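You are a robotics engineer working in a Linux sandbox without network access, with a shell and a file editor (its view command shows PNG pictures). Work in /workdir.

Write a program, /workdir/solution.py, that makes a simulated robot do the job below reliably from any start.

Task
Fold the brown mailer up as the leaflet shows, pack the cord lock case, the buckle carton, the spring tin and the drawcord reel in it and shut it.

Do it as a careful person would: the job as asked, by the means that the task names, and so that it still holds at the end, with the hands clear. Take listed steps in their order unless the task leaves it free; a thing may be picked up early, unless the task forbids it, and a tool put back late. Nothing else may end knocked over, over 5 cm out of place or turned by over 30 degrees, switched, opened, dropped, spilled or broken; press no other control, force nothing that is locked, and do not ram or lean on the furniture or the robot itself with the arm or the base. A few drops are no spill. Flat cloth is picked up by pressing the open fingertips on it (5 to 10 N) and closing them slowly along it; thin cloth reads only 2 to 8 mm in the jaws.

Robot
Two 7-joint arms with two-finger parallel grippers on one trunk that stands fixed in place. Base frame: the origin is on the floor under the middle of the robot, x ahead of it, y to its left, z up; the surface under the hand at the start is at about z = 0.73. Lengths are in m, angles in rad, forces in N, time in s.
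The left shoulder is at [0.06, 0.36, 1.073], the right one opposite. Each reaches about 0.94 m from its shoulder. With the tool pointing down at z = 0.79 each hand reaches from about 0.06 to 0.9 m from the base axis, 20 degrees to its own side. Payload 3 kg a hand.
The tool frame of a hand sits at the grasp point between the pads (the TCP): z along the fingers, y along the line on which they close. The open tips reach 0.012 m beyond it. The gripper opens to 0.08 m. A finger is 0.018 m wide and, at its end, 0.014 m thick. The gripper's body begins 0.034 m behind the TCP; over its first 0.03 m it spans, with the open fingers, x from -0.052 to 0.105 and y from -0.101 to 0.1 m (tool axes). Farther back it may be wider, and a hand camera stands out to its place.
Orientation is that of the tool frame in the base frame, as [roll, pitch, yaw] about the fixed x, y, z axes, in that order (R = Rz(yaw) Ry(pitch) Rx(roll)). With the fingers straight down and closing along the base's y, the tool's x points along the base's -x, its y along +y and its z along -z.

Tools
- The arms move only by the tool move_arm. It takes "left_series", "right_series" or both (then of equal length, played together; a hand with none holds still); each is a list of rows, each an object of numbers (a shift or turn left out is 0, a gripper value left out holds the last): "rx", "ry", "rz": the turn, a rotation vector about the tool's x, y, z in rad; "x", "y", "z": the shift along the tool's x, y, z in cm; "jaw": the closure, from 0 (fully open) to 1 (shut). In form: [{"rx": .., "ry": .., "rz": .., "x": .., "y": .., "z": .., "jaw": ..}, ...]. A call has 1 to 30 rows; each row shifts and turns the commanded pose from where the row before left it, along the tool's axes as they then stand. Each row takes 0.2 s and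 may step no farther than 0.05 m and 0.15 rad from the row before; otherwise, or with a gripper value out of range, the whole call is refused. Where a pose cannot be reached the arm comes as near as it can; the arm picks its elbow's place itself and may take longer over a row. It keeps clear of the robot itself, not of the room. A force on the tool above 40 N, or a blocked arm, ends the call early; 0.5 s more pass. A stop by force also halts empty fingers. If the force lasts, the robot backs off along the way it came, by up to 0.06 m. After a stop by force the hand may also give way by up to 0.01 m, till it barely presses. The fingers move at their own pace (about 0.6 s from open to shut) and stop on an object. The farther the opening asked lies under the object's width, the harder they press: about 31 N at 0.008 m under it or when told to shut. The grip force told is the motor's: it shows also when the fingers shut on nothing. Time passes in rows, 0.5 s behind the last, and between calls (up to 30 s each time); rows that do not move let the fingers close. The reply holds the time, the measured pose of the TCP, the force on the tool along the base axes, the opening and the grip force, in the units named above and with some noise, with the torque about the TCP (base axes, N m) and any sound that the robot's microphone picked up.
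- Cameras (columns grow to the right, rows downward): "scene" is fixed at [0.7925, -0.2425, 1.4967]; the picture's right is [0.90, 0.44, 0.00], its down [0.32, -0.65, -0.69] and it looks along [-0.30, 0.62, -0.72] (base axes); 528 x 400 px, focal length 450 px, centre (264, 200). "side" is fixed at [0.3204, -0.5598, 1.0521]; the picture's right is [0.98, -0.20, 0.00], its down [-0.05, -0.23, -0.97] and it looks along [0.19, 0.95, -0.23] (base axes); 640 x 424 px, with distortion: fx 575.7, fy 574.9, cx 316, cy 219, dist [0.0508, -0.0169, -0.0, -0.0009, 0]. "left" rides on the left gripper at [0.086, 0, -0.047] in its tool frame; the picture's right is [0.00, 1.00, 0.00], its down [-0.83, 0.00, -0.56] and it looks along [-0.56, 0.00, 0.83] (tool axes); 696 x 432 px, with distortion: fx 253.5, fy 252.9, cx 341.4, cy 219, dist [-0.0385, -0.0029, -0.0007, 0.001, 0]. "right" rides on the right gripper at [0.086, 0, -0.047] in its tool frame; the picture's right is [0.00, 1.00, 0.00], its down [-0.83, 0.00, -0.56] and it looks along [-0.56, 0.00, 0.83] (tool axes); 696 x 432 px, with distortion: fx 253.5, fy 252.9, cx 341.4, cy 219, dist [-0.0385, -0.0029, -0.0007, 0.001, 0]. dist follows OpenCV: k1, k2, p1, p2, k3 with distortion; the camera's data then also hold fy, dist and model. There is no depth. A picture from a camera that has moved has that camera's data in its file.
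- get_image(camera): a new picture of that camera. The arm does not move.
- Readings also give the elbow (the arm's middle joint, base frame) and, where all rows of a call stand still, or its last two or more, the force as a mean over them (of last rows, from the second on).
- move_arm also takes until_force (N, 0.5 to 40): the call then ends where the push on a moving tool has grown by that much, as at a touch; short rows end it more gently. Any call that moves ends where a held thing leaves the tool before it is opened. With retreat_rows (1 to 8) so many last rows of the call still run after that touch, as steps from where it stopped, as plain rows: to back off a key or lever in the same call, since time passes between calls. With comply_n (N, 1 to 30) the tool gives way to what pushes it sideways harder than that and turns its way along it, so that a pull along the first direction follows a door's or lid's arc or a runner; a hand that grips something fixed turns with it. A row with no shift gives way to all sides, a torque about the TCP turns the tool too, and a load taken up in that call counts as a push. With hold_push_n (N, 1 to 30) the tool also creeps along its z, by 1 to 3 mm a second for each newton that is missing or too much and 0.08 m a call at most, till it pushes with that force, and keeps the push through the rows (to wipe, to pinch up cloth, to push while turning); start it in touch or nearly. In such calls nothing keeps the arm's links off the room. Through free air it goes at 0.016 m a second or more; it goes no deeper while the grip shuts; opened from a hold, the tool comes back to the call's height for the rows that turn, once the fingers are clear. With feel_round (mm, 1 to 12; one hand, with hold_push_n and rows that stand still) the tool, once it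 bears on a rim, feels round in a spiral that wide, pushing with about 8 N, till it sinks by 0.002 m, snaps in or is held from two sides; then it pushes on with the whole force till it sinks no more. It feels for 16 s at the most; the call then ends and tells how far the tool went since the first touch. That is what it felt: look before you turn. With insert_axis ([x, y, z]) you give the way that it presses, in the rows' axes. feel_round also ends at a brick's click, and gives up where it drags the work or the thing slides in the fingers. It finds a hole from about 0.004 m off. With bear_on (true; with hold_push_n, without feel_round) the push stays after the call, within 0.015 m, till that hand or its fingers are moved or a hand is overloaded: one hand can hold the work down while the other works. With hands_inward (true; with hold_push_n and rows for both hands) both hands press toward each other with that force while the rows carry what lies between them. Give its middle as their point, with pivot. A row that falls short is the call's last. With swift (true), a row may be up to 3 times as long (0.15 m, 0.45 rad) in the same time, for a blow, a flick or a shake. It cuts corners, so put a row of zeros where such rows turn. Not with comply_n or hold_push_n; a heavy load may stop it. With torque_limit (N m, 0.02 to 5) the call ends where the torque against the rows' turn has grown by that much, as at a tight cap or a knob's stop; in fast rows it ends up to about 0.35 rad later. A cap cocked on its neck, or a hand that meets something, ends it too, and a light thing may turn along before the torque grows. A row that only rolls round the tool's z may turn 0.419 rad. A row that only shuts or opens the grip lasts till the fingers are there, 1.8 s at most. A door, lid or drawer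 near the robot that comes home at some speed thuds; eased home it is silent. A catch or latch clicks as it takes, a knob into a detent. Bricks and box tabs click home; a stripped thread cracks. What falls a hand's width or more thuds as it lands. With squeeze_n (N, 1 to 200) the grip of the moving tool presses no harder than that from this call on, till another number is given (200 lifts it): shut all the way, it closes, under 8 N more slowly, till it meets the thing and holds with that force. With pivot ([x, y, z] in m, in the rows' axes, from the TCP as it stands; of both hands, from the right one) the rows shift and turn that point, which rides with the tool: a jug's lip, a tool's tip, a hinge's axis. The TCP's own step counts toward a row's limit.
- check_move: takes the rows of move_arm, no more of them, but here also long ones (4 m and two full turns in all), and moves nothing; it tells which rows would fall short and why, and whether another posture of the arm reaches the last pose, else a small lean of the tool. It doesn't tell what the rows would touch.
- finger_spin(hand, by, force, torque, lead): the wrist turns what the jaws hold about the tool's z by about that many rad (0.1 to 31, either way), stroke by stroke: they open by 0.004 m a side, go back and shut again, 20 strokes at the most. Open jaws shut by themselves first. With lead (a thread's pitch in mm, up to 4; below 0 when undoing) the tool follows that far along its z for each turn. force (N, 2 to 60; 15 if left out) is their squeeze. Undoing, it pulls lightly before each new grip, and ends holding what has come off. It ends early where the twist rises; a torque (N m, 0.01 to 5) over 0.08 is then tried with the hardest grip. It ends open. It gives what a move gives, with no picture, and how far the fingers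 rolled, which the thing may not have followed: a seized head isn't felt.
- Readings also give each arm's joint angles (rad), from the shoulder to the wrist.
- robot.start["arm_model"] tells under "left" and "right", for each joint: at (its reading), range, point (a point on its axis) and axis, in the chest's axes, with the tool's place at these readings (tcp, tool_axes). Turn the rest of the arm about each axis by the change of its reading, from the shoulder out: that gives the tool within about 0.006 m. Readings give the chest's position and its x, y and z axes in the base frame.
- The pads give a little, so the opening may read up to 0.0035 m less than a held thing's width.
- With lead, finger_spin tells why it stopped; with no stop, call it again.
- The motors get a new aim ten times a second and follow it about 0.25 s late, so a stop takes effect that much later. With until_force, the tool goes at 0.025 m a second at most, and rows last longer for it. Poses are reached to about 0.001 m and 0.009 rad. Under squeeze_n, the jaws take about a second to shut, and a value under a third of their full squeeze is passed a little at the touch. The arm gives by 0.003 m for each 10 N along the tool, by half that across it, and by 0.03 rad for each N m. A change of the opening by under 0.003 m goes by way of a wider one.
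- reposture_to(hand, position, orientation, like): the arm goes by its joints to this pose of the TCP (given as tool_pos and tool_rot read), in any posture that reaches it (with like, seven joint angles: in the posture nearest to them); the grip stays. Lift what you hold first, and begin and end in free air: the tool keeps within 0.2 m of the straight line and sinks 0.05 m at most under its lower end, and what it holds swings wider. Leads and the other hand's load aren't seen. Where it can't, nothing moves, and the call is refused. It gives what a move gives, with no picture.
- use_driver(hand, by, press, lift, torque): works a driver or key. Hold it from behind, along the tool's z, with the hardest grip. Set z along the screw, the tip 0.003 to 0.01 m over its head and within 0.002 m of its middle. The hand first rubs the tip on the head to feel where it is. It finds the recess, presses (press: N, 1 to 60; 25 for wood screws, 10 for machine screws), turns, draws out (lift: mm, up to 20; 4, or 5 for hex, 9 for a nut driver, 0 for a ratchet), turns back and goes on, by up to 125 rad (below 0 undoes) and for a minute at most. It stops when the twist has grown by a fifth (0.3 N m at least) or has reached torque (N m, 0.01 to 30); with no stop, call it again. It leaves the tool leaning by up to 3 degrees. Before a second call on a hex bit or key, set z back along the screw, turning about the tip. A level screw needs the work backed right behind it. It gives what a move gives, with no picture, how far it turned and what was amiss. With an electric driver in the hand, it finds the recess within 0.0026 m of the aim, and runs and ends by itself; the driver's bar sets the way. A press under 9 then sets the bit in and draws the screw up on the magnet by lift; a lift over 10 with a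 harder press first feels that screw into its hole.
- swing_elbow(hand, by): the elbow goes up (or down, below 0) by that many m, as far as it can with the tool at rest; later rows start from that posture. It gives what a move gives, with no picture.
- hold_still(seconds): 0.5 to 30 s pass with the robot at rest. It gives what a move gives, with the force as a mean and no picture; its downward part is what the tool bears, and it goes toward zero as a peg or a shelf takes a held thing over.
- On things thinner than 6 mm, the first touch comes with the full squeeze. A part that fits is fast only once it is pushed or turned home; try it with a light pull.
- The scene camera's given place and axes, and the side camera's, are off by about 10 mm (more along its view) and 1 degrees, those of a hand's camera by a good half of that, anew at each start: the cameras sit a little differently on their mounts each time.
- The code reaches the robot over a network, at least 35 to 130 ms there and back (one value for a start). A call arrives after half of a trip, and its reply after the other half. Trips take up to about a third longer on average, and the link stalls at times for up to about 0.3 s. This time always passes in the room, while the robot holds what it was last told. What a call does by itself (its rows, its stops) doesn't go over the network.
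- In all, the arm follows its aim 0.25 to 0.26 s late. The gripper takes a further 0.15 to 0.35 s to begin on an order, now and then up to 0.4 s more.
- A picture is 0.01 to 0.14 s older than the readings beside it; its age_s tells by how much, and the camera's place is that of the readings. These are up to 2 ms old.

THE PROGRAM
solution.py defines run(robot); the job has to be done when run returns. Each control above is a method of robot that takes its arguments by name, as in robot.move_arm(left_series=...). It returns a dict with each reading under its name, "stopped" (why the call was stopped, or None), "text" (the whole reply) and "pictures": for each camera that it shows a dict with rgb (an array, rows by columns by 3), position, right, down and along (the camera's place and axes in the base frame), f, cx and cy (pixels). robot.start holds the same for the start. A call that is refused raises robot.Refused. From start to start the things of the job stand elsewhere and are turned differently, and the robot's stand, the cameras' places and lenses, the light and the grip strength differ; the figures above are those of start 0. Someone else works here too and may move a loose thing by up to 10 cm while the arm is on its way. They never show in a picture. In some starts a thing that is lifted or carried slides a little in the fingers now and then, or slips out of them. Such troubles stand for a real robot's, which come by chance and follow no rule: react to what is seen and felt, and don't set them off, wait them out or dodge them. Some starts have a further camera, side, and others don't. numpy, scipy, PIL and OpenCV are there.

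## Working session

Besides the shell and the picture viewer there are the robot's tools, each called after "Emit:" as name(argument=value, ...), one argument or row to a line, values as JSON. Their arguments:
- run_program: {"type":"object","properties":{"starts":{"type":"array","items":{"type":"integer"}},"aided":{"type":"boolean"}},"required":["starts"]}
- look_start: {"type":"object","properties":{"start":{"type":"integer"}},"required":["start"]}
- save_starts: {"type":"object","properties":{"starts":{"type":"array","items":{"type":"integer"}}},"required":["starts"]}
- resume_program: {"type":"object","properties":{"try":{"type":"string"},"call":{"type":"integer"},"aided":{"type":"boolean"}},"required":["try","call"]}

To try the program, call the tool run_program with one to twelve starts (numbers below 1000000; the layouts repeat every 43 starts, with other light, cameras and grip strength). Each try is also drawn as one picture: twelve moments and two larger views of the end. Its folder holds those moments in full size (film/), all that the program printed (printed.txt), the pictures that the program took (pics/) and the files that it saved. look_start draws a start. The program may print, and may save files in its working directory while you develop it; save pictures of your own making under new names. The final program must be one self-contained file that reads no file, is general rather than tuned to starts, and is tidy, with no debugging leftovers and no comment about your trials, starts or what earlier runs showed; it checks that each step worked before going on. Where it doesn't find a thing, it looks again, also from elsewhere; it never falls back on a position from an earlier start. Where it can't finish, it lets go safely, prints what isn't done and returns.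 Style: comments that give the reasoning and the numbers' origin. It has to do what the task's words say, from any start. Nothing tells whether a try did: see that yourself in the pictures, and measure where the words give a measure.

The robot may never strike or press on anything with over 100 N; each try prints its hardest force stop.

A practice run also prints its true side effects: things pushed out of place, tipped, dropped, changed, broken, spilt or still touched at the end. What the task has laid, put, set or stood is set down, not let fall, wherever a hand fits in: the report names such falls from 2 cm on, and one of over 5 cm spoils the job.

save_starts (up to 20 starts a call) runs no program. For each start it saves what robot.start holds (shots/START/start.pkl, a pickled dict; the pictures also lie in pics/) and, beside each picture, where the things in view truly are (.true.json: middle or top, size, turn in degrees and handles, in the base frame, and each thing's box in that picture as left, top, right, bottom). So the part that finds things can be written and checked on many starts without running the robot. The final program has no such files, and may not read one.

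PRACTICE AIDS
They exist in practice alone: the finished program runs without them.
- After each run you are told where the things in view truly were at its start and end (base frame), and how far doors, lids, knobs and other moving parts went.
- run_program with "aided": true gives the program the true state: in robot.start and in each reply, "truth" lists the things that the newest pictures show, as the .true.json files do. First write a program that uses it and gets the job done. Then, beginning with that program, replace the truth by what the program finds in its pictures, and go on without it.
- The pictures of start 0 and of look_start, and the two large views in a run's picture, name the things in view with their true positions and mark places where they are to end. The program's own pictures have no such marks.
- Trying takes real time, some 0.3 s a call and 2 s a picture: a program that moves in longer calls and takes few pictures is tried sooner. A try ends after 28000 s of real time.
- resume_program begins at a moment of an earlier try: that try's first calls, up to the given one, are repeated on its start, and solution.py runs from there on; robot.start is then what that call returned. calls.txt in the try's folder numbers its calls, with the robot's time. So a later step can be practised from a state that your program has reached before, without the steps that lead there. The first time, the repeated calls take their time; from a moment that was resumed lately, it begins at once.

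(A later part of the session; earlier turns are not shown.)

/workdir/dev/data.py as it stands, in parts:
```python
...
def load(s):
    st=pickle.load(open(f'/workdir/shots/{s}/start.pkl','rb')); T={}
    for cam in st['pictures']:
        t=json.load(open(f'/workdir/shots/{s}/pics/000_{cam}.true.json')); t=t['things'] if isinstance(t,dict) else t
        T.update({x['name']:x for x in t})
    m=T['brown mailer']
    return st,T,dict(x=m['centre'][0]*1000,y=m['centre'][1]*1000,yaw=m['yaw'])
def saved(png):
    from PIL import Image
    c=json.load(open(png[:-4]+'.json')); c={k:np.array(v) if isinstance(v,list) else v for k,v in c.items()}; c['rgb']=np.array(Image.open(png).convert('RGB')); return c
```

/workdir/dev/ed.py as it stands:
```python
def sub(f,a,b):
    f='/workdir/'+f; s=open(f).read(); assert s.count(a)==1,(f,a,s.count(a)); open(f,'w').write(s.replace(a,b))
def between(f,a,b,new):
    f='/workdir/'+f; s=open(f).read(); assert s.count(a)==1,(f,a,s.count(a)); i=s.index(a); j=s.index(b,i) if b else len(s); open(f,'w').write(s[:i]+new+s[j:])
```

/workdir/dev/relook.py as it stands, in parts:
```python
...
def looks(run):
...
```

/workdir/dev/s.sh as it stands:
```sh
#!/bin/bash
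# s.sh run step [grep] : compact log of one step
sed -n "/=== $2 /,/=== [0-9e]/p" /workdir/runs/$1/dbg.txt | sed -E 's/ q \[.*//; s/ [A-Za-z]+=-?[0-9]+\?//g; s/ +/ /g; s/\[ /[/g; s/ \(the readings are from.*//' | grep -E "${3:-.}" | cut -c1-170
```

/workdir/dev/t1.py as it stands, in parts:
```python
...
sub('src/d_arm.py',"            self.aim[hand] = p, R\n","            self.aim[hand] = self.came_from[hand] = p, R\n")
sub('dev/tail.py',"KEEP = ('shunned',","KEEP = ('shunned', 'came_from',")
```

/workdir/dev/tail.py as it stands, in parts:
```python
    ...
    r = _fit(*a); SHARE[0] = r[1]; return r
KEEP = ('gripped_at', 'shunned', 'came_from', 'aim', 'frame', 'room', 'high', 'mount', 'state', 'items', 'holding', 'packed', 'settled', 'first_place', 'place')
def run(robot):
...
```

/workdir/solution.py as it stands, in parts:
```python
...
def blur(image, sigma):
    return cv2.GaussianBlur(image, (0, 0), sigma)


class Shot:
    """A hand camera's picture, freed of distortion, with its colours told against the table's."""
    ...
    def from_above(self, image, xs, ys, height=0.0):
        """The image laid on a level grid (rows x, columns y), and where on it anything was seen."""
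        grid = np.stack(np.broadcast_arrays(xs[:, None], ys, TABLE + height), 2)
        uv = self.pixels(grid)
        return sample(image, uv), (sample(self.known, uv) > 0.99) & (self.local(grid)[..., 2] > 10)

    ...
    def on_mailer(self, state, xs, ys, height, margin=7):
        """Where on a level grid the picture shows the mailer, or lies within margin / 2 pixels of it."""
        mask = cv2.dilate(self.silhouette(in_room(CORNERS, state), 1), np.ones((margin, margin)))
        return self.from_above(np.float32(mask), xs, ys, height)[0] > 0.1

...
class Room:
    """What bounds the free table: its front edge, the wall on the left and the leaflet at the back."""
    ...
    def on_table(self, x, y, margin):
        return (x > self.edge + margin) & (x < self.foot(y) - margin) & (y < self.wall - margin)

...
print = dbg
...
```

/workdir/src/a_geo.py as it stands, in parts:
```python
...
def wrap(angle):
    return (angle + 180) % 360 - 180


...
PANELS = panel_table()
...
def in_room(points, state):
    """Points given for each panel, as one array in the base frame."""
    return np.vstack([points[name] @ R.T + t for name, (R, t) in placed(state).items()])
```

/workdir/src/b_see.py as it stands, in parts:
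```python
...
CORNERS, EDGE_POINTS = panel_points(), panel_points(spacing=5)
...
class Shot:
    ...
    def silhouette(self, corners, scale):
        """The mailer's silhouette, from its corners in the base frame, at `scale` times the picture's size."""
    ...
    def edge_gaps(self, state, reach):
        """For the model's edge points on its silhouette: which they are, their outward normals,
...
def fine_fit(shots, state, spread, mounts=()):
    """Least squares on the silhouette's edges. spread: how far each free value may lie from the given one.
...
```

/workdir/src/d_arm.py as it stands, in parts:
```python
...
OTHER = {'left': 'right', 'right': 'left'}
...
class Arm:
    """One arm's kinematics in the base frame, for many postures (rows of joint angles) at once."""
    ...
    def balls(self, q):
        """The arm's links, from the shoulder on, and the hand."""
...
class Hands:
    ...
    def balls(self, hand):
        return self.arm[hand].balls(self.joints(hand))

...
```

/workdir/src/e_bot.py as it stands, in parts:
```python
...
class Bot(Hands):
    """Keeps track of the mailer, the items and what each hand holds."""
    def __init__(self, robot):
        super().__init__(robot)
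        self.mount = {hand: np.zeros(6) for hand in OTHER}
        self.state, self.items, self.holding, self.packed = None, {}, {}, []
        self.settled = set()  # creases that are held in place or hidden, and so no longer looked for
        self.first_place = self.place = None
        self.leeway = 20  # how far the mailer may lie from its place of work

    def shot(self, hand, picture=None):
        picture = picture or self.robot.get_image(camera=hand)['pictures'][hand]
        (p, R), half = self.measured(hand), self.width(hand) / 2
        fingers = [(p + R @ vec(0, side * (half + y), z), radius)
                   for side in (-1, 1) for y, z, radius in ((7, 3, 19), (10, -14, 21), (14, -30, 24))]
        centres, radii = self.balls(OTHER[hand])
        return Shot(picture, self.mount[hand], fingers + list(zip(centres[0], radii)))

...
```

```bash
cd /workdir; sed -n '/=== 9 /,/=== 10/p' runs/074_start121/dbg.txt | sed -E 's/\|.* q / q /; s/ +/ /g' | cut -c1-170 | sed -n '8,75p'
```

```text
[290] pick:1187 l [-354 185 57] e [-0.3 -0.9 0.7] F [0.6 0. 0. ] w 39.7 q [ 0.38 0.71 -0.41 1.9 0.46 0.62 -1.36]
[291] STOP stopped in row 19 (left hand): the held thing left the tool; the commanded pose is now the measured one
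[291] put_in:1292 l [-149 -25 96] e [0. 0. 0.] F [1.1 0.8 0.5] w 0.2 q [ 1.22 0.28 -0.72 2.57 0.5 0.4 0.01]
packing the spring tin: stopped in row 19 (left hand): the held thing left the tool; the commanded pose is now the measured one
[292] release:997 l [-149 -25 171] e [-2.8 -0.3 -1.5] F [ 0.1 -0.2 -0.3] w 50.1 q [ 1.39 -0.02 -0.97 2.6 -0.03 0.55 0.39]
[298] let_go:1014 l [-149 -25 171] e [-2.5 -0.3 -1.5] F [ 0. -0.1 0.2] w 50.1 q [ 1.38 -0.02 -0.97 2.6 -0.03 0.55 0.39]
[299] let_go:1014 l [-355 186 301] e [-5.3 -2.6 -1.1] F [-1.5 -0.6 0.3] w 50.1 q [ 0.78 0.4 -0.92 1.82 0.36 1.1 -1.32]
[300] swing l cost 0.3 [ 0.4 -0.3 -0.1 2.5 -0. 1. -1.3] 
[301] swing r cost 0.4 [ 0.5 -0.2 -0.1 2.4 -0. 1. -1.1] 
[303] LOOK lr 0.99 err(0.1,1.3) 0.6 B85(+1) L2(-1) rP88(+5) rI92(-4)
[304] swing l cost 0.5 [ 0.6 -0.1 0.1 2.3 0. 1. 0.6] 
[305] LOOK l 0.94 err(-0.4,0.7) 0.2 rP88(+5) rI92(-4)
[306] approach:979 l [-20 -30 313] e [ 0.1 -0.4 0.1] F [ 0.5 -0.5 -0.6] w 50.1 q [ 0.5 -0.12 0.16 2.28 0.02 0.98 0.6 ]
[308] swing l cost 0.1 [ 0. -0.5 0. 2.7 0. 1. 0. ] 
[309] SPOT spring tin (470,248) err(1.6,-2.2) 0 score 0.83
[310] swing r cost 0.2 [-0.1 -1. 0. 2.8 0. 1.4 -0.1] 
[311] swing l cost 2.4 [ 2.4 0.6 -2.1 2.5 0.6 1.1 0.9] 
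[312] pick:1169 l [-218 -22 130] e [-0.3 1.7 0. ] F [-0.2 0.7 -0.1] w 56.9 q [ 1.67 0.35 -1.29 2.6 0.69 0.56 0.82]
[313] SPOT spring tin (469,249) err(0.7,-0.8) 0 score 0.85
[314] pick:1182 l [-219 -23 53] e [ 0.4 1.1 -2.2] F [-0.2 -0.4 -0.6] w 56.9 q [ 1.25 0.52 -0.81 2.53 1.03 0.43 0.58]
[315] pick:1183 l [-219 -23 23] e [-0.1 -0.3 -2. ] F [-0. 0.4 -0.1] w 56.9 q [ 1.17 0.6 -0.7 2.48 1.17 0.41 0.48]
[316] pick:1184 l [-219 -23 23] e [ 0. -0.2 -1.8] F [ 0. -0.6 -0.4] w 39.7 q [ 1.17 0.6 -0.7 2.48 1.17 0.41 0.48]
[317] pick:1187 l [-219 -23 57] e [-0.8 -0.7 -0.5] F [ 1. -0.2 -0.8] w 39.7 q [ 1.27 0.5 -0.83 2.54 1.01 0.43 0.59]
[318] STOP stopped in row 7 (left hand): the held thing left the tool; the commanded pose is now the measured one
[318] put_in:1292 l [-270 -23 58] e [0. 0. 0.] F [ 0.3 -0.6 0.2] w 0.0 q [ 1.09 0.45 -0.77 2.58 0.94 0.38 0.06]
packing the spring tin: stopped in row 7 (left hand): the held thing left the tool; the commanded pose is now the measured one
[319] release:997 l [-270 -23 132] e [ 3.7 1.3 -1.8] F [ 0.2 -1.2 0.3] w 49.5 q [ 1.54 0.23 -1.3 2.65 0.5 0.47 0.38]
[320] let_go:1014 l [-270 -23 301] e [ 4.7 0.1 -2.3] F [0.7 0.7 0.5] w 49.5 q [ 2.29 0.61 -2.18 2.53 0.56 1.06 0.3 ]
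[321] swing l cost 0.6 [ 0.4 -0.3 -0.1 2.5 -0. 1. -1.3] 
[322] swing r cost 0.4 [ 0.5 -0.2 -0.1 2.4 -0. 1. -1.1] 
[324] LOOK lr 0.97 err(0.2,1.1) 0.4 B85(+1) L3(-1) rP88(+5) rI92(-4)
[325] swing l cost 0.5 [ 0.6 -0.1 0.1 2.3 0. 1. 0.6] 
[326] LOOK l 0.94 err(0.2,1.2) 0.2 rP88(+5) rI92(-4)
[327] approach:979 l [-20 -30 313] e [0.2 0.2 0.6] F [-0.5 0.2 0.3] w 49.5 q [ 0.51 -0.11 0.16 2.27 0.02 0.98 0.61]
[329] swing l cost 0.1 [ 0. -0.5 0. 2.7 0. 1. 0. ] 
[330] SPOT spring tin (461,309) err(1.9,-0.6) 0 score 0.82
[331] swing r cost 0.2 [-0.1 -1. 0. 2.8 0. 1.4 -0.1] 
[332] NOTE ['the left forearm leant on something, up to 34 N']
[332] STOP stopped (left hand): the arm was blocked (forearm on something outside); the commanded pose is now the measured one
[332] swing FAILED left 3.1252472476026947 [[ 0.2 -0.5 -0.5 2.7 0.4 1.4 0. ]]
packing the spring tin: stopped (left hand): the arm was blocked (forearm on something outside); the commanded pose is now the measured one
[333] NOTE ['the left wrist leant on something, up to 28 N']
[333] STOP stopped in row 7 (left hand): the arm was blocked; the commanded pose is now the measured one
[333] release:997 l [-322 -133 346] e [0. 0. 0.] F [-0.1 -2.3 -0.1] w 63.7 q [ 0.21 -0.51 -0.48 2.55 0.34 1.54 0.07]
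[334] NOTE ['the left wrist leant on something, up to 9 N']
[335] swing l cost 4.4 [ 0.4 -0.3 -0.1 2.5 -0. 1. -1.3] 
[336] swing r cost 0.4 [ 0.5 -0.2 -0.1 2.4 -0. 1. -1.1] 
[338] LOOK lr 1.00 err(0.1,0.9) 0.3 B85(+0) L3(-0) rP88(+5) rI92(-4)
[339] swing r cost 0.2 [-0.1 -1. 0. 2.8 0. 1.4 -0.1] 
[340] swing l cost 3.2 [ 2.2 0.7 -2.1 2.5 0.7 1.1 1.2] 
[341] pick:1169 l [-279 -33 130] e [0.6 0.5 2.3] F [ 0.1 -0.6 -0.6] w 56.4 q [ 1.72 0.48 -1.45 2.65 0.89 0.64 1.07]
[342] SPOT spring tin (459,310) err(0.1,0.5) 0 score 0.84
[343] pick:1182 l [-280 -35 53] e [-2. 1.4 -0.3] F [-0.1 0.2 0.4] w 56.4 q [ 1.3 0.59 -0.96 2.57 1.19 0.52 0.86]
[344] pick:1183 l [-280 -35 23] e [-1. 0.3 0.2] F [-1. 0.8 0.9] w 56.4 q [ 1.21 0.66 -0.84 2.53 1.31 0.49 0.78]
[345] pick:1184 l [-280 -35 23] e [-1. 0.3 0.3] F [ 0.4 -1. -0.2] w 39.2 q [ 1.21 0.66 -0.84 2.53 1.31 0.49 0.78]
[346] pick:1187 l [-280 -35 57] e [-0.5 0.5 -0.1] F [-0.3 -0.6 -0.9] w 39.2 q [ 1.31 0.56 -0.97 2.58 1.16 0.5 0.89]
[347] put_in:1292 l [33 -4 78] e [-0.2 -2.3 -1.7] F [ 0.7 -0.3 -0.2] w 39.2 q [ 1.5 0.64 -0.73 2.16 0.76 0.62 0.16]
[348] put_in:1294 l [33 -4 30] e [-1. 0. 0.2] F [-0.2 0.3 -0.3] w 39.2 q [ 1.41 0.73 -0.63 2.12 0.84 0.56 0.11]
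[349] put_in:1296 l [33 -4 30] e [-1.1 0. 0.1] F [ 0.6 -0.1 -0.9] w 47.4 q [ 1.41 0.73 -0.63 2.12 0.84 0.56 0.11]
[350] pack:1351 l [47 -3 30] e [-1.1 0. 1.4] F [ 0.2 -0.4 0.1] w 14.7 q [ 1.42 0.74 -0.63 2.08 0.83 0.58 0.14]
[351] pack:1353 l [ 47 -30 300] e [ 0.2 -4.8 -0. ] F [-0.3 -1.3 0.2] w 14.7 q [ 2.02 0.04 -1.25 2.16 0.04 0.96 0.69]
[352] LOOK l 0.96 err(0.0,0.7) 0.3 rP88(+5) rI92(-4)
[352] === 10 packing the cord lock case t=645 real 432
```

```bash
cd /workdir; cat src/b_see.py; dev/s.sh 074_start113 3 | sed -n '1,26p'; grep -n "" runs/074_start113/calls.txt | sed -n '98,104p' | cut -c1-200; ls runs/074_start113/pics | grep png | tr '\n' ' '; grep -E "^ *33[0-4] " runs/074_start121/calls.txt | cut -c1-400
```

```text
# ---------------------------------------------------------------- seeing

CORNERS, EDGE_POINTS = panel_points(), panel_points(spacing=5)
PANEL_ENDS = np.cumsum([len(corners) for corners in CORNERS.values()])[:-1]


def sample(image, uv):
    uv = np.asarray(uv, np.float32)
    return cv2.remap(image, uv[..., 0], uv[..., 1], cv2.INTER_LINEAR, borderValue=0)


def blur(image, sigma):
    return cv2.GaussianBlur(image, (0, 0), sigma)


class Shot:
    """A hand camera's picture, freed of distortion, with its colours told against the table's."""

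    def __init__(self, picture, mount, hiding=()):
        # mount: the camera's offset from its given place (3 shifts, 3 turns); calibration updates it.
        self.mount = mount
        self.place = np.array(picture['position']) * 1000
        self.axes = np.column_stack([picture[k] for k in ('right', 'down', 'along')])
        self.f = vec(picture['f'], picture.get('fy', picture['f']))
        self.centre = vec(picture['cx'], picture['cy'])
        K = np.array([[self.f[0], 0, self.centre[0]], [0, self.f[1], self.centre[1]], [0, 0, 1]])
        rgb = cv2.undistort(np.float32(picture['rgb']), K, np.array(picture.get('dist', np.zeros(5)), float))
        self.known = np.float32(rgb.sum(2) > 0)
        for centre, radius in hiding:
            self.hide(centre, radius)
        # Log colour ratios are the same in sun and shade. Most of a picture is grey table or wall,
        # so its 35th percentile of yellowness is the colour cast.
        red, green, blue = np.moveaxis(np.log(blur(rgb, 0.7) + 4), 2, 0)
        self.light = (red + green + blue) / 3
        yellow, rosy = (red + green) / 2 - blue, red - green
        cast = np.percentile(yellow[self.known > 0], 35)
        self.yellow = yellow - cast
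        self.rosy = rosy - np.median(rosy[np.abs(self.yellow) < 0.05])
        # The card is 0.30 yellower than the table and 0.16 rosier; red and orange things are far rosier.
        self.brown = np.float32(np.clip((self.yellow - 0.05) / 0.2, 0, 1) * (self.rosy < 0.42))
        self.votes = cv2.resize((2 * self.brown - 1) * self.known, None, fx=0.5, fy=0.5, interpolation=cv2.INTER_AREA)

    def local(self, points):
        turn = Rotation.from_rotvec(np.radians(self.mount[3:])).as_matrix()
        return ((points - self.place) @ self.axes - self.mount[:3]) @ turn

    def pixels(self, points):
        q = self.local(points)
        return self.centre + self.f * q[..., :2] / np.maximum(q[..., 2:], 10)

    def hide(self, centre, radius):
        """Marks what a ball of the robot covers as unknown."""
        q = self.local(centre)
        if q[2] > radius / 2:
            across = unit(np.cross(q, X))
            angles = np.arange(0, 360, 30)[:, None]
            rim = q + radius * (cos(angles) * across + sin(angles) * np.cross(unit(q), across))
            uv = self.centre + self.f * rim[:, :2] / np.maximum(rim[:, 2:], 5)
            cv2.fillConvexPoly(self.known, cv2.convexHull(np.int32(uv)), 0)

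    def from_above(self, image, xs, ys, height=0.0):
        """The image laid on a level grid (rows x, columns y), and where on it anything was seen."""
        grid = np.stack(np.broadcast_arrays(xs[:, None], ys, TABLE + height), 2)
        uv = self.pixels(grid)
        return sample(image, uv), (sample(self.known, uv) > 0.99) & (self.local(grid)[..., 2] > 10)

    def silhouette(self, corners, scale):
        """The mailer's silhouette, from its corners in the base frame, at `scale` times the picture's size."""
        mask = np.zeros([int(n * scale) for n in self.known.shape], np.uint8)
        uv = np.int32(np.round(16 * ((self.pixels(corners) + 0.5) * scale - 0.5)))
        for panel in np.split(uv, PANEL_ENDS):
            for face in np.split(panel, 2):
                cv2.fillPoly(mask, [face], 1, shift=4)
        return mask

    def on_mailer(self, state, xs, ys, height, margin=7):
        """Where on a level grid the picture shows the mailer, or lies within margin / 2 pixels of it."""
        mask = cv2.dilate(self.silhouette(in_room(CORNERS, state), 1), np.ones((margin, margin)))
        return self.from_above(np.float32(mask), xs, ys, height)[0] > 0.1

    def edge_gaps(self, state, reach):
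        """For the model's edge points on its silhouette: which they are, their outward normals,
        how many pixels farther out the brown ends, and whether a clean edge was there at all."""
        drawn = np.float32(self.silhouette(in_room(CORNERS, state), 3))
        drawn = blur(cv2.resize(drawn, self.known.shape[::-1], interpolation=cv2.INTER_AREA), 1.0)
        uv = self.pixels(in_room(EDGE_POINTS, state))[None]
        normals = -np.column_stack([sample(cv2.Sobel(drawn, -1, *d), uv)[0] for d in ((1, 0), (0, 1))]) / 8
        slope = np.linalg.norm(normals, axis=1)
        which = np.flatnonzero((slope > 0.25) & (sample(drawn, uv)[0] < 0.8))
        if not len(which):
            return which, np.zeros((0, 2)), np.zeros(0), np.zeros(0, bool)
        normals = normals[which] / slope[which, None]
        lines = uv[0, which, None] + np.arange(-reach, reach + 0.5)[:, None] * normals[:, None]
        model, seen = sample(drawn, lines), sample(self.brown, lines)
        usable = (sample(self.known, lines).min(1) > 0.99) & (model[:, 0] > 0.9) & (model[:, -1] < 0.1)
        inside, outside = seen[:, :1], seen[:, -1:]
        # The area under a step tells where the step is, whatever the blur.
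        gaps = ((seen - outside) / np.maximum(inside - outside, 0.1) - model).sum(1)
        clean = (inside[:, 0] > 0.7) & (outside[:, 0] < 0.35)
        return which[usable], normals[usable], gaps[usable], clean[usable]


def overlap(shots, state):
    """Brown pixels inside the model's silhouette, less those that aren't brown."""
    corners = in_room(CORNERS, state)
    return sum(float(shot.votes[shot.silhouette(corners, 0.5) > 0].sum()) for shot in shots)


def rough_fit(shots, state, steps, halvings):
    """Climbs to the best overlap, one value at a time; steps gives each value's first step."""
    best = overlap(shots, state)
    for level in range(halvings):
        climbing = True
        while climbing:
            climbing = False
            for key, step in steps.items():
                for change in (step / 2 ** level, -step / 2 ** level):
                    trial = {**state, key: state.get(key, 0) + change}
                    score = overlap(shots, trial)
                    if score > best + 1:
                        state, best, climbing = trial, score, True
                        break
    return state, best


def fine_fit(shots, state, spread, mounts=()):
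    """Least squares on the silhouette's edges. spread: how far each free value may lie from the given one.

    The given camera mounts are fitted along with it. Returns the state and the share of the outline that fits.
    """
    keys, first, state = list(spread), dict(state), dict(state)
    # A hand camera sits some 6 mm and 0.6 degrees off its given place. The last unknown, in pixels,
    # is how much all brown edges seem to stand out.
    weight = 1 / np.r_[list(spread.values()), np.tile([6, 6, 6, 0.6, 0.6, 0.6], len(mounts)), 0.5]
    swell, share = 0.0, 0.0
    for reach in (9, 7, 5, 4, 4, 4):
        found = [shot.edge_gaps(state, reach) for shot in shots]

        def outward(trial):
            points = in_room(EDGE_POINTS, trial)
            return np.concatenate([(shot.pixels(points[which]) * normals).sum(1)
                                   for shot, (which, normals, _, _) in zip(shots, found)])

        now = outward(state)
        if len(now) < 30:
            return state, 0.0
        columns = [(outward({**state, key: state.get(key, 0) + 0.1}) - now) / 0.1 for key in keys]
        for mount in mounts:
            for i in range(6):
                mount[i] += 0.1
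                columns.append((outward(state) - now) / 0.1)
                mount[i] -= 0.1
        gaps, clean = (np.concatenate([f[i] for f in found]) for i in (2, 3))
        gaps = gaps - swell
        share = float(np.mean(clean & (np.abs(gaps) < 1.5)))
        trust = clean / np.sqrt(1 + (gaps / (reach / 4)) ** 2)
        off = np.r_[[state.get(key, 0) - first.get(key, 0) for key in keys], np.ravel(mounts), swell]
        J = np.vstack([np.column_stack(columns + [np.ones(len(now))]) * trust[:, None], np.diag(weight)])
        change = np.linalg.lstsq(J, np.r_[gaps * trust, -off * weight], rcond=None)[0]
        for key, d in zip(keys, change):
            state[key] = state.get(key, 0) + float(d)
        for i, mount in enumerate(mounts):
            mount += change[len(keys) + 6 * i:][:6]
        swell += change[-1]
    return state, share


def find_blank(shots):
    """The flat blank's rough pose: the largest brown patch on the table, tried in every turn."""
    xs, ys = np.arange(50, 1000, 5.0), np.arange(-500, 800, 5.0)
    views = [shot.from_above(shot.brown, xs, ys) for shot in shots]
    brown = sum(view * seen for view, seen in views) / np.maximum(1, sum(seen * 1 for _, seen in views))
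    count, _, stats, middles = cv2.connectedComponentsWithStats(np.uint8(brown > 0.5))
    if count < 2:
        return None
    column, row = middles[1 + np.argmax(stats[1:, cv2.CC_STAT_AREA])]
    # The blank's centre of area lies 54 mm from the base's middle, toward the lid.
    starts = [{'x': xs[0] + 5 * row + 54 * sin(yaw), 'y': ys[0] + 5 * column - 54 * cos(yaw), 'yaw': yaw}
              for yaw in range(-180, 180, 10)]
    starts.sort(key=lambda state: -overlap(shots, state))
    fits = [rough_fit(shots, state, {'x': 24, 'y': 24, 'yaw': 8}, 4) for state in starts[:4]]
    return max(fits, key=lambda fit: fit[1])[0]
[84] === 3 bending the back crease t=152 real 98
[85] swing r cost 0.5 [1. 0.7 0. 1.4 -0. 1. 0.4] 
[86] LOOK r 0.99 err(-2.4,-0.4) -0.4 
[87] approach:979 r [-58 -97 87] e [-2.4 -0.8 1. ] F [-0.3 0.4 -0.6] w 43.9 | F=57 M(2,0,2) y0 t0
[88] pinch:1472 r [-58 -77 46] e [-0.8 0.1 0.2] F [-0.1 0.6 -0.6] w 43.9 | F=57 M(2,0,2) y0 t0
[89] pinch:1473 r [-58 -77 46] e [-1.1 0.1 1.4] F [-0.6 0.4 3.7] w 2.4 | F=63 M(3,1,1) y-1 t0
[90] bring:1525 r [159 -108 93] e [-0.3 1.1 1.2] F [0.6 0.4 -0.5] w 2.4 | F=60 M(131,-16,36) y58 t10
[91] bring:1526 r [159 -108 48] e [-1.6 -0.3 1.6] F [0.2 -1. 3.6] w 2.4 | F=70 M(128,-17,2) y58 t0
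[92] release:997 r [177 -119 119] e [-1.7 0.5 0.7] F [0.5 0.5 0.2] w 49.6 | F=57 M(127,-18,2) y58 t0
[93] bring:1529 r [177 -119 200] e [-0.9 0.4 -0.8] F [0.1 -0.3 0.2] w 49.6 | F=57 M(127,-18,2) y58 t0
[94] LOOK r 0.99 err(-1.6,0.4) 0.0 F58(+1)
[95] swing r cost 0.3 [-0.1 -1. 0. 2.8 0. 1.4 -0.1] 
[96] swing l cost 0.4 [0.6 0.1 -0.2 2.4 0. 0.7 -1.2] 
[97] LOOK l 0.90 err(0.9,-0.9) -0.0 F54(-4)
[98] approach:979 l [-64 165 40] e [2.1 1.3 0.5] F [-1. -0. -0.7] w 70.0 | M(-1,1,2) y0 t0
[99] tip_up_base:1555 l [-64 165 22] e [1.3 0.6 1. ] F [-0.3 -0.4 0. ] w 70.0 | M(-1,1,2) y0 t0
[100] tip_up_base:1556 l [-64 165 12] e [1. 0.4 5.4] F [-0.3 -2.8 13.8] w 70.1 | M(-1,1,2) y0 t0
[101] swing r cost 19.4 [1.3 -0.1 -0.2 2.6 -0. 0.6 -0.5] 
[102] LOOK r 0.07 err(0.9,-0.9) -0.0 F54(-4)
bending the back crease: the mailer does not look as it should
[103] release:997 l [-89 165 81] e [0.6 -0.1 -0.3] F [-0.5 -0.7 -0.7] w 80.1 | F=57 M(0,-0,2) y0 t0
[104] let_go:1014 l [-89 165 200] e [-0.2 -0.1 0.1] F [-0.4 -0.2 -0.3] w 80.1 | F=57 M(0,-0,2) y0 t0
[105] swing l cost 0.2 [0.3 -0.3 -0.1 2.5 -0. 1. -1.4] 
[106] swing r cost 0.3 [0.6 -0.2 -0.1 2.3 -0. 1. -1. ] 
[108] LOOK lr 0.98 err(0.8,0.2) 0.3 F60(+3)
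[109] swing l cost 0.3 [0.6 0.1 -0.2 2.4 0. 0.7 -1.1] 
98:98 176.0 s move_arm
99:99 176.8 s move_arm
100:100 178.1 s move_arm
101:101 181.1 s reposture_to
102:102 181.1 s get_image
103:103 183.6 s move_arm
104:104 185.2 s move_arm
000_left.png 000_right.png 000_scene.png 000_side.png 001_left.png 002_right.png 005_right.png 007_right.png 010_right.png 012_left.png 015_left.png 017_left.png 021_left.png 035_left.png 048_right.png 059_left.png 074_left.png 075_right.png 077_right.png 087_left.png 102_left.png 108_right.png 117_right.png 121_left.png 126_right.png 132_left.png 133_right.png 135_left.png 141_right.png 146_left.png 147_right.png 150_left.png 155_right.png 161_left.png 162_right.png 164_left.png 170_right.png 175_left.png 176_right.png 179_left.png 184_right.png 190_left.png 191_right.png 193_left.png 198_right.png 330 597.7 s get_image
331 601.2 s reposture_to
332 604.3 s reposture_to
333 606.5 s move_arm
334 609.6 s reposture_to
```

View /workdir/runs/074_start113/pics/126_right.png

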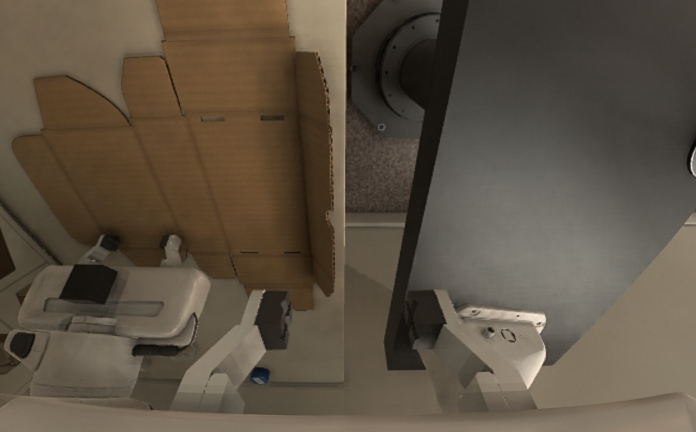

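```bash
cd /workdir/dev; ls; cat data.py; cat ../runs/074_start113/pics/126_right.json | head -c 600; du -sh ../runs; df -h /workdir | tail -1
```

```text
all.sh
build.sh
costmap.py
data.py
e1.py
e2.py
e3.py
e4.py
e5.py
e6.py
e7.py
e8.py
e9.py
ed.py
edge.py
edge2.py
exp_ik.py
g1.py
g2.py
geo.py
ikfit.py
inbox.py
kin.py
lay.py
lib0.py
lib1.py
lib2.py
lib3.py
lib4.py
m1.txt
m2.txt
mk.sh
mk3.sh
mk4.sh
mk43.py
mkinj.py
mock.py
mock2.py
mock2_old.py
mock3.py
mont.py
o1.py
ov.sh
p.sh
p1.py
p2.py
p3.py
pair.py
paths.py
rect.py
relook.py
rowsof.py
s.sh
st.py
t1.py
t2.py
t3.py
t32.py
t4.py
t5.py
t6.py
t7.py
tail.py
v1.py
v2.py
v3.py
v4.py
v5.py
v6.py
v7.py
x_drag.py
x_inj.py
x_inj2.py
x_m18.py
x_mock.py
import pickle,json,numpy as np
def load(s):
    st=pickle.load(open(f'/workdir/shots/{s}/start.pkl','rb')); T={}
    for cam in st['pictures']:
        t=json.load(open(f'/workdir/shots/{s}/pics/000_{cam}.true.json')); t=t['things'] if isinstance(t,dict) else t
        T.update({x['name']:x for x in t})
    m=T['brown mailer']
    return st,T,dict(x=m['centre'][0]*1000,y=m['centre'][1]*1000,yaw=m['yaw'])
def saved(png):
    from PIL import Image
    c=json.load(open(png[:-4]+'.json')); c={k:np.array(v) if isinstance(v,list) else v for k,v in c.items()}; c['rgb']=np.array(Image.open(png).convert('RGB')); return c
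{"position": [0.2576, -0.0634, 0.9781], "right": [-1.0, -0.0015, 0.0002], "down": [-0.0011, 0.8263, 0.5632], "along": [-0.001, 0.5632, -0.8263], "f": 253.5, "cx": 341.4, "cy": 219.0, "fy": 252.9, "dist": [-0.0385, -0.0029, -0.0007, 0.001, 0], "model": "radial", "age_s": 0.045}657M	../runs
/dev/vda        252G  2.3G   79G   3% /
```

```bash
cd /workdir/dev; cat relook.py; cat > c1.py <<'E'
import sys,glob,os
os.environ['OMP_NUM_THREADS']='1'
from data import *
exec(compile(''.join(open(f).read() for f in sorted(glob.glob('/workdir/src/[a-z]_*.py'))),'/workdir/solution.py','exec'))
np.set_printoptions(precision=2,suppress=True,linewidth=220)
for run in sys.argv[1:]:
    d=f'/workdir/runs/{run}'; L=pickle.load(open(d+'/log.pkl','rb')); room=Room.__new__(Room); room.__dict__=L['marks'][1]['room']
    pics=[p for p in sorted(glob.glob(d+'/pics/*.png')) if not os.path.basename(p).startswith('000')]
    out={'left':[],'right':[]}
    for p,t in zip(pics,L['taken']):
        pic=saved(p); s=Shot(pic,L['mount'][t['hand']])
        rgb=cv2.undistort(np.float32(pic['rgb']),np.array([[s.f[0],0,s.centre[0]],[0,s.f[1],s.centre[1]],[0,0,1]]),np.array(pic['dist'],float))
        r,g,b=np.moveaxis(np.log(blur(rgb,.7)+4),2,0); y=(r+g)/2-b; ro=r-g; cast=np.median(y-s.yellow); cr=np.median(ro-s.rosy)
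        xs,ys=np.arange(room.edge+15,900,4.),np.arange(-400,room.wall-30,4.)
        v,seen=s.from_above(y,xs,ys); vr=s.from_above(ro,xs,ys)[0]; on=s.on_mailer(t['true'],xs,ys,0,15); ok=seen&~on&room.on_table(xs[:,None],ys,10)
        out[t['hand']].append((cast,np.median(v[ok]),cr,np.median(vr[ok]),np.median(v[seen&on]) if (seen&on).any() else np.nan))
    for h,o in out.items():
        o=np.array(o); e=o[:,0]-o[:,1]
        print(run,h[0],len(o),'cast',np.percentile(o[:,0],[0,50,100]),'table',np.percentile(o[:,1],[0,10,50,90,100]),'diff',np.percentile(e,[0,10,50,100]),'rosy',np.percentile(o[:,2],[0,50,100]),np.percentile(o[:,3],[0,50,100]),'first',o[:4,0])
E
python3 c1.py 074_start11{2,3,4,5,6,7} & python3 c1.py 074_start11{8,9} 074_start12{0,1,2,3} > /tmp/c.txt; wait; cat /tmp/c.txt
```

```text
"""replays logged looks with the current fit: relook.py runs..."""
import glob,pickle,sys,os,re
os.environ['OMP_NUM_THREADS']=os.environ['OPENBLAS_NUM_THREADS']='1'
from data import saved
exec(''.join(open(f).read() for f in sorted(glob.glob('/workdir/src/[a-e]_*.py'))))
cv2.setNumThreads(1)
def looks(run):
    L=pickle.load(open(f'{run}/log.pkl','rb')); s=L['model']; b=Bot.__new__(Bot); b.arm={h:Arm(s['arm_model'][h],s['chest position'],s['chest axes']) for h in OTHER}; b.mount=L['mount']
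    P=sorted(f for f in glob.glob(f'{run}/pics/*.png') if '/000_' not in f and f.endswith(('left.png','right.png')))[-len(L['taken']):]
    for t,f in zip(L['taken'],P): t['file']=f
    #off=int(open(f'{run}/calls.txt').read().strip().split('\n')[-1].split()[0])-int([l for l in open(f'{run}/dbg.txt') if '=== end' in l][-1].split(']')[0][1:])
    for k in L['looks']:
        T=[t for t in L['taken'] if k['n']-k['count']<t['n']<=k['n']]
        def shots(T=T):
            out=[]
            for t in T:
                b.reply=t['reply']; out.append(b.shot(t['hand'],saved(t['file'])))
            return out
        m=[v for i,v in L['marks'].items() if v['n']<=k['n']][-1]
        yield k,shots,T[-1]['true'],[n for n in k['prior'] if n in PANELS and n not in m.get('settled',())]
if __name__=='__main__':
  for run in sys.argv[1:]:
    for k,shots,t,loose in looks(run):
        if not k['doubt'] or not t: continue
        st,share=fit_mailer(shots(),k['prior'],loose,k['doubt'])
        bad=lambda s:[f"{n}{s.get(n,0):.0f}/{t.get(n,0):.0f}" for n in k['doubt'] if abs(s.get(n,0)-t.get(n,0))>(12 if 'ear' not in n else 25) and 'wall top' not in n]+[f'{np.hypot(s["x"]-t["x"],s["y"]-t["y"]):.0f}mm']*int(np.hypot(s["x"]-t["x"],s["y"]-t["y"])>3.5)
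        if bad(st) or bad(k['got']) or share<0.7: print(os.path.basename(run),k['n'],f'{share:.2f}','new',bad(st),'old',bad(k['got']),flush=True)
074_start112 l 36 cast [0.09 0.12 0.15] table [0.12 0.13 0.14 0.14 0.15] diff [-0.04 -0.03 -0.01 -0.01] rosy [0.03 0.04 0.04] [0.04 0.04 0.04] first [0.13 0.12 0.11 0.13]
074_start112 r 29 cast [0.06 0.1  0.12] table [0.07 0.12 0.13 0.13 0.14] diff [-0.04 -0.04 -0.03 -0.01] rosy [0.01 0.03 0.03] [0.02 0.03 0.04] first [0.12 0.1  0.11 0.09]
074_start113 l 21 cast [0.19 0.2  0.21] table [0.2  0.2  0.21 0.23 0.23] diff [-0.03 -0.03 -0.02  0.  ] rosy [0.05 0.06 0.06] [0.05 0.06 0.08] first [0.2  0.2  0.19 0.2 ]
074_start113 r 20 cast [0.19 0.23 0.26] table [0.21 0.21 0.25 0.26 0.28] diff [-0.04 -0.04 -0.02 -0.  ] rosy [0.09 0.1  0.11] [0.1  0.1  0.12] first [0.26 0.23 0.24 0.22]
074_start114 l 31 cast [0.07 0.08 0.14] table [0.08 0.09 0.13 0.14 0.15] diff [-0.08 -0.07 -0.04 -0.01] rosy [-0.02 -0.01  0.03] [-0.02  0.01  0.02] first [0.09 0.08 0.07 0.08]
074_start114 r 28 cast [0.1  0.12 0.18] table [0.12 0.14 0.19 0.2  0.2 ] diff [-0.09 -0.08 -0.06 -0.02] rosy [0.02 0.03 0.06] [0.02 0.06 0.07] first [0.15 0.12 0.12 0.11]
074_start115 l 35 cast [0.11 0.14 0.16] table [0.15 0.15 0.16 0.17 0.17] diff [-0.06 -0.04 -0.02  0.  ] rosy [0.01 0.02 0.02] [0.01 0.02 0.02] first [0.15 0.14 0.13 0.15]
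074_start115 r 27 cast [0.13 0.17 0.19] table [0.13 0.19 0.2  0.2  0.21] diff [-0.05 -0.05 -0.02 -0.  ] rosy [0.03 0.05 0.05] [0.03 0.05 0.05] first [0.19 0.17 0.18 0.16]
074_start116 l 32 cast [0.1  0.11 0.13] table [0.12 0.12 0.13 0.13 0.14] diff [-0.03 -0.02 -0.01 -0.  ] rosy [0.01 0.01 0.02] [0.01 0.01 0.02] first [0.12 0.11 0.11 0.12]
074_start116 r 28 cast [0.11 0.14 0.15] table [0.12 0.15 0.16 0.16 0.17] diff [-0.05 -0.03 -0.02 -0.01] rosy [0.02 0.02 0.02] [0.02 0.02 0.03] first [0.15 0.13 0.15 0.14]
074_start117 l 34 cast [0.04 0.07 0.1 ] table [0.08 0.09 0.1  0.11 0.11] diff [-0.05 -0.04 -0.03 -0.  ] rosy [0.   0.01 0.02] [0.   0.01 0.02] first [0.08 0.06 0.06 0.09]
074_start117 r 29 cast [-0.03  0.01  0.04] table [-0.01  0.04  0.06  0.07  0.07] diff [-0.09 -0.06 -0.05 -0.01] rosy [-0.07 -0.03 -0.02] [-0.04 -0.02 -0.02] first [0.04 0.02 0.03 0.01]
074_start118 l 32 cast [0.07 0.1  0.13] table [0.11 0.12 0.13 0.13 0.14] diff [-0.06 -0.04 -0.02 -0.01] rosy [0.04 0.05 0.06] [0.05 0.05 0.06] first [0.1  0.1  0.09 0.1 ]
074_start118 r 28 cast [0.08 0.11 0.15] table [0.09 0.15 0.16 0.17 0.17] diff [-0.06 -0.06 -0.04 -0.01] rosy [0.06 0.09 0.09] [0.08 0.09 0.1 ] first [0.14 0.11 0.14 0.11]
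074_start119 l 31 cast [0.07 0.1  0.12] table [0.09 0.11 0.12 0.13 0.13] diff [-0.04 -0.04 -0.02  0.01] rosy [0.01 0.01 0.02] [0.   0.01 0.02] first [0.1  0.09 0.09 0.1 ]
074_start119 r 28 cast [0.1  0.13 0.15] table [0.1  0.15 0.16 0.17 0.18] diff [-0.06 -0.05 -0.03  0.  ] rosy [0.04 0.05 0.06] [0.04 0.06 0.06] first [0.15 0.13 0.14 0.12]
074_start120 l 42 cast [0.03 0.06 0.08] table [0.06 0.07 0.08 0.08 0.09] diff [-0.04 -0.03 -0.02 -0.  ] rosy [-0.03 -0.02 -0.02] [-0.02 -0.02 -0.01] first [0.06 0.05 0.05 0.06]
074_start120 r 31 cast [0.01 0.03 0.05] table [0.01 0.06 0.06 0.07 0.08] diff [-0.04 -0.04 -0.03 -0.  ] rosy [-0.04 -0.03 -0.03] [-0.04 -0.03 -0.02] first [0.05 0.03 0.04 0.03]
074_start121 l 49 cast [0.08 0.11 0.14] table [0.1  0.11 0.13 0.14 0.15] diff [-0.05 -0.04 -0.02  0.02] rosy [0.03 0.04 0.04] [0.03 0.04 0.04] first [0.13 0.1  0.1  0.13]
074_start121 r 31 cast [0.09 0.12 0.17] table [0.11 0.15 0.16 0.18 0.19] diff [-0.08 -0.06 -0.04 -0.01] rosy [0.03 0.05 0.06] [0.04 0.05 0.06] first [0.16 0.12 0.13 0.11]
074_start122 l 32 cast [0.15 0.18 0.2 ] table [0.18 0.2  0.2  0.21 0.21] diff [-0.06 -0.05 -0.02  0.  ] rosy [0.03 0.04 0.05] [0.03 0.04 0.05] first [0.19 0.17 0.17 0.19]
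074_start122 r 27 cast [0.16 0.2  0.23] table [0.17 0.23 0.23 0.24 0.25] diff [-0.05 -0.05 -0.04 -0.01] rosy [0.07 0.08 0.1 ] [0.07 0.09 0.1 ] first [0.22 0.19 0.21 0.19]
074_start123 l 31 cast [0.08 0.1  0.12] table [0.12 0.12 0.12 0.13 0.14] diff [-0.05 -0.03 -0.02 -0.01] rosy [0.05 0.06 0.07] [0.05 0.06 0.08] first [0.1  0.1  0.1  0.11]
074_start123 r 28 cast [0.05 0.08 0.11] table [0.05 0.11 0.12 0.13 0.14] diff [-0.07 -0.06 -0.04 -0.  ] rosy [0.02 0.03 0.05] [0.02 0.03 0.06] first [0.1  0.09 0.09 0.07]
```

```bash
cd /workdir/dev; cat > c2.py <<'E'
from relook import *
from PIL import Image
run,n=sys.argv[1],int(sys.argv[2])
for k,shots,t,loose in looks('/workdir/runs/'+run):
    if k['n']!=n: continue
    s=shots()[0]; print(k['prior'],k['got'],t and {a:round(b,1) for a,b in t.items() if abs(b)>1})
    for st in (k['prior'],t):
        w,nn,g,c=s.edge_gaps(st,4); print(len(w),c.mean(),np.percentile(g,[10,50,90]))
    print(fine_fit([s],k['prior'],{'x':12,'y':12,'yaw':4,'front':5}))
    im=np.stack([s.brown*255,s.brown*255*s.known,255*(1-s.known)*.6],2).astype(np.uint8)
    m=s.silhouette(in_room(CORNERS,t or k['prior']),1); im[cv2.morphologyEx(m,cv2.MORPH_GRADIENT,np.ones((2,2)))>0]=(0,255,0)
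    y=np.clip(s.yellow*400+80,0,255).astype(np.uint8)
    Image.fromarray(np.hstack([im,np.stack([y]*3,2)])).save('/tmp/c2.png')
E
python3 c2.py 074_start113 102
```

```text
{'x': np.float64(354.06785743571606), 'y': np.float64(77.09745423044168), 'yaw': np.float64(-90.02985515221832), 'front': 53.56844773155344} {'x': np.float64(354.06785743571606), 'y': np.float64(77.09745423044168), 'yaw': np.float64(-90.02985515221832), 'front': 53.56844773155344} {'x': 355.0, 'y': 78.0, 'yaw': -90.0, 'front': 57.1}
182 0.07142857142857142 [-3.33377843 -0.16533926  1.45663502]
183 0.07650273224043716 [-1.40012388  0.36736438  1.32139819]
({'x': np.float64(354.72935717494977), 'y': np.float64(80.24175640435404), 'yaw': np.float64(-90.66385538390159), 'front': 53.56844773155344}, 0.06451612903225806)
```

View /tmp/c2.png

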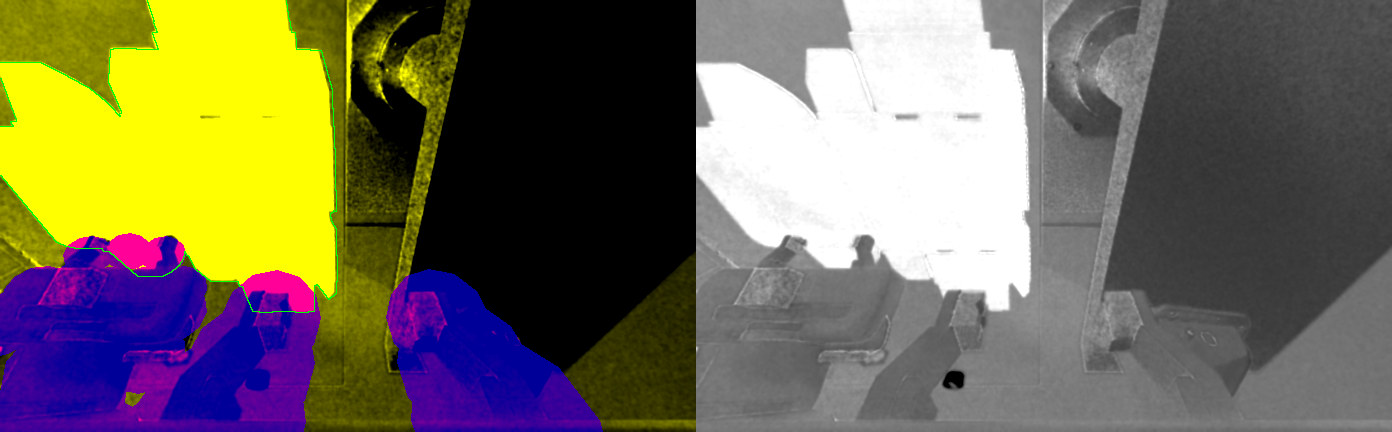

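```bash
cd /workdir/dev; python3 - <<'E'
from ed import *
sub('src/b_see.py',"def __init__(self, picture, mount, hiding=()):\n        # mount: the camera's offset from its given place (3 shifts, 3 turns); calibration updates it.\n",
"def __init__(self, picture, mount, casts, hiding):\n        # mount: the camera's offset from its given place (3 shifts, 3 turns); calibration updates it.\n        # casts: the colour cast as each of this camera's pictures told it; this one's is added.\n")
between('src/b_see.py',"        # Log colour ratios are the same","        # The card is 0.30",
'''        # Log colour ratios are the same in sun and shade. Most of a picture is grey table or wall, so its 35th
        # percentile of yellowness is the colour cast. The median outvotes pictures filled by something else.
        red, green, blue = np.moveaxis(np.log(blur(rgb, 0.7) + 4), 2, 0)
        self.light = (red + green + blue) / 3
        yellow, rosy = (red + green) / 2 - blue, red - green
        cast = np.percentile(yellow[self.known > 0], 35)
        casts.append((cast, np.median(rosy[np.abs(yellow - cast) < 0.05])))
        self.yellow, self.rosy = np.array([yellow, rosy]) - CAST(casts)[:, None, None]
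''')
sub('src/e_bot.py',"        self.mount = {hand: np.zeros(6) for hand in OTHER}\n","        self.mount = {hand: np.zeros(6) for hand in OTHER}\n        self.casts = {hand: [] for hand in OTHER}\n")
sub('src/e_bot.py',"Shot(picture, self.mount[hand], fingers","Shot(picture, self.mount[hand], self.casts[hand], fingers")
sub('dev/tail.py',"KEEP = ('gripped_at',","KEEP = ('casts', 'gripped_at',")
E
cat > c3.py <<'E'
import glob,pickle,sys,os,re
os.environ['OMP_NUM_THREADS']=os.environ['OPENBLAS_NUM_THREADS']='1'
from data import saved
exec(''.join(open(f).read() for f in sorted(glob.glob('/workdir/src/[a-e]_*.py'))))
cv2.setNumThreads(1); np.set_printoptions(precision=2,suppress=True,linewidth=220)
V={'own':lambda c:np.array(c[-1]),'med':lambda c:np.median(c,0),'p80':lambda c:np.float32(np.percentile(c,80,axis=0))}
res={v:[] for v in V}
for run in sys.argv[2:]:
    L=pickle.load(open(f'{run}/log.pkl','rb')); s=L['model']; b=Bot.__new__(Bot); b.arm={h:Arm(s['arm_model'][h],s['chest position'],s['chest axes']) for h in OTHER}; b.mount=L['mount']
    P=sorted(f for f in glob.glob(f'{run}/pics/*.png') if '/000_' not in f and f.endswith(('left.png','right.png')))[-len(L['taken']):]
    for v,CAST in V.items():
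        b.casts={h:[] for h in OTHER}; S={}
        for t,f in zip(L['taken'],P): b.reply=t['reply']; S[t['n']]=(b.shot(t['hand'],saved(f)),t['true'])
        for k in L['looks']:
            T=[S[n] for n in S if k['n']-k['count']<n<=k['n']]; t=T[-1][1]; m=[x for i,x in L['marks'].items() if x['n']<=k['n']][-1]
            loose=[n for n in k['prior'] if n in PANELS and n not in m.get('settled',())]
            st,sh=fine_fit([x[0] for x in T],k['got'],{**dict.fromkeys(loose,5),'x':12,'y':12,'yaw':4})
            res[v].append((sh,np.hypot(st['x']-t['x'],st['y']-t['y']),abs(wrap(st['yaw']-t['yaw']))))
pickle.dump(res,open(sys.argv[1],'wb'))
E
time (python3 c3.py /tmp/r1.pkl ../runs/074_start11[2-7] & python3 c3.py /tmp/r2.pkl ../runs/074_start11[89] ../runs/074_start12?; wait); python3 - <<'E'
import pickle,numpy as np
np.set_printoptions(precision=2,suppress=True,linewidth=220)
a,b=[pickle.load(open(f'/tmp/r{i}.pkl','rb')) for i in(1,2)]
for v in a:
    r=np.array(a[v]+b[v]); print(v,len(r),'share',np.sort(r[:,0])[:8],r[:,0].mean().round(3),'err',np.percentile(r[:,1],[50,90,99,100]),np.percentile(r[:,2],[50,90,99,100]))
E
```

```text
own 548 share [0.04 0.05 0.05 0.05 0.06 0.08 0.7  0.72] 0.97 err [1.26 2.27 3.03 3.64] [0.25 0.57 0.89 1.3 ]
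med 548 share [0.78 0.84 0.85 0.87 0.89 0.89 0.89 0.89] 0.981 err [1.26 2.26 3.13 3.51] [0.26 0.57 0.88 1.27]
p80 548 share [0.79 0.83 0.86 0.87 0.88 0.88 0.89 0.89] 0.983 err [1.26 2.26 3.14 3.97] [0.26 0.56 0.91 1.31]
real	1m29.776s
user	2m43.470s
sys	0m1.826s
```

```bash
cd /workdir/dev; python3 - <<'E'
from ed import *
sub('src/b_see.py',"CAST(casts)[:, None, None]","np.median(casts, axis=0)[:, None, None]")
E
cat > w1.py <<'E'
from relook import *
np.set_printoptions(precision=0,suppress=True,linewidth=220)
L=pickle.load(open('/workdir/runs/074_start121/log.pkl','rb')); s=L['model']; a=Arm(s['arm_model']['left'],s['chest position'],s['chest axes']); room=L['marks'][1]['room']
for q in ([.2,-.5,-.5,2.7,.4,1.4,0],[.21,-.51,-.48,2.55,.34,1.54,.07],[0,-.5,0,2.7,0,1,0]):
    c,r=a.balls(np.array([q],float)); print(q,room['wall']); print(room['wall']-c[0,:,1]-r); print(c[0,5:17].T)
E
python3 w1.py; ls ../runs/074_start121/film
```

```text
[0.2, -0.5, -0.5, 2.7, 0.4, 1.4, 0] 552.0
[107. 120. 120. 184.  56. 107.  92.   8.  98.  39.  40.  89.  76.  -6.  91.   9.  30. 207. 186. 179. 158. 149. 128. 119.  99.  91.  71. 165. 157. 143. 151.  58.  81.  50.  15.  -2. 183. 214. 147.]
[[ -14.  -89.  -29.   -8.  110.  173.  221.  355.  307.  276.  228.  331.]
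 [ 375.  390.  459.  374.  448.  452.  413.  421.  503.  416.  498.  462.]
 [1212. 1350. 1375. 1395. 1384. 1334. 1344. 1240. 1184. 1301. 1245. 1212.]]
[0.21, -0.51, -0.48, 2.55, 0.34, 1.54, 0.07] 552.0
[107. 120. 120. 184.  56. 106.  90.   8.  99.  38.  37.  89.  70. -17.  88.   0.  22. 200. 180. 170. 151. 138. 119. 107.  87.  77.  57. 153. 147. 133. 147.  46.  74.  45.  13.  -2. 170. 203. 132.]
[[ -16.  -91.  -30.  -11.  107.  176.  222.  370.  332.  283.  245.  351.]
 [ 376.  392.  459.  373.  449.  455.  413.  427.  514.  419.  507.  470.]
 [1211. 1349. 1374. 1395. 1404. 1365. 1378. 1296. 1242. 1344. 1290. 1269.]]
[0, -0.5, 0, 2.7, 0, 1, 0] 552.0
[107. 120. 120. 185.  55. 122. 122.  62. 157. 127. 132. 197. 192.  82. 202.  92. 132. 244. 239. 206. 201. 166. 161. 126. 121.  88.  83. 170. 180. 170. 230.  82. 144. 142. 137. 142. 170. 215. 125.]
[[ -16.  -92.  -19.  -19.  113.  178.  202.  340.  340.  259.  259.  340.]
 [ 360.  360.  405.  315.  360.  360.  305.  305.  415.  305.  415.  360.]
 [1212. 1350. 1390. 1390. 1395. 1348. 1331. 1231. 1231. 1289. 1289. 1231.]]
00_0s.png
01_41s.png
02_67s.png
03_100s.png
04_147s.png
05_209s.png
06_265s.png
07_375s.png
08_523s.png
09_679s.png
10_754s.png
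11_841s.png
```

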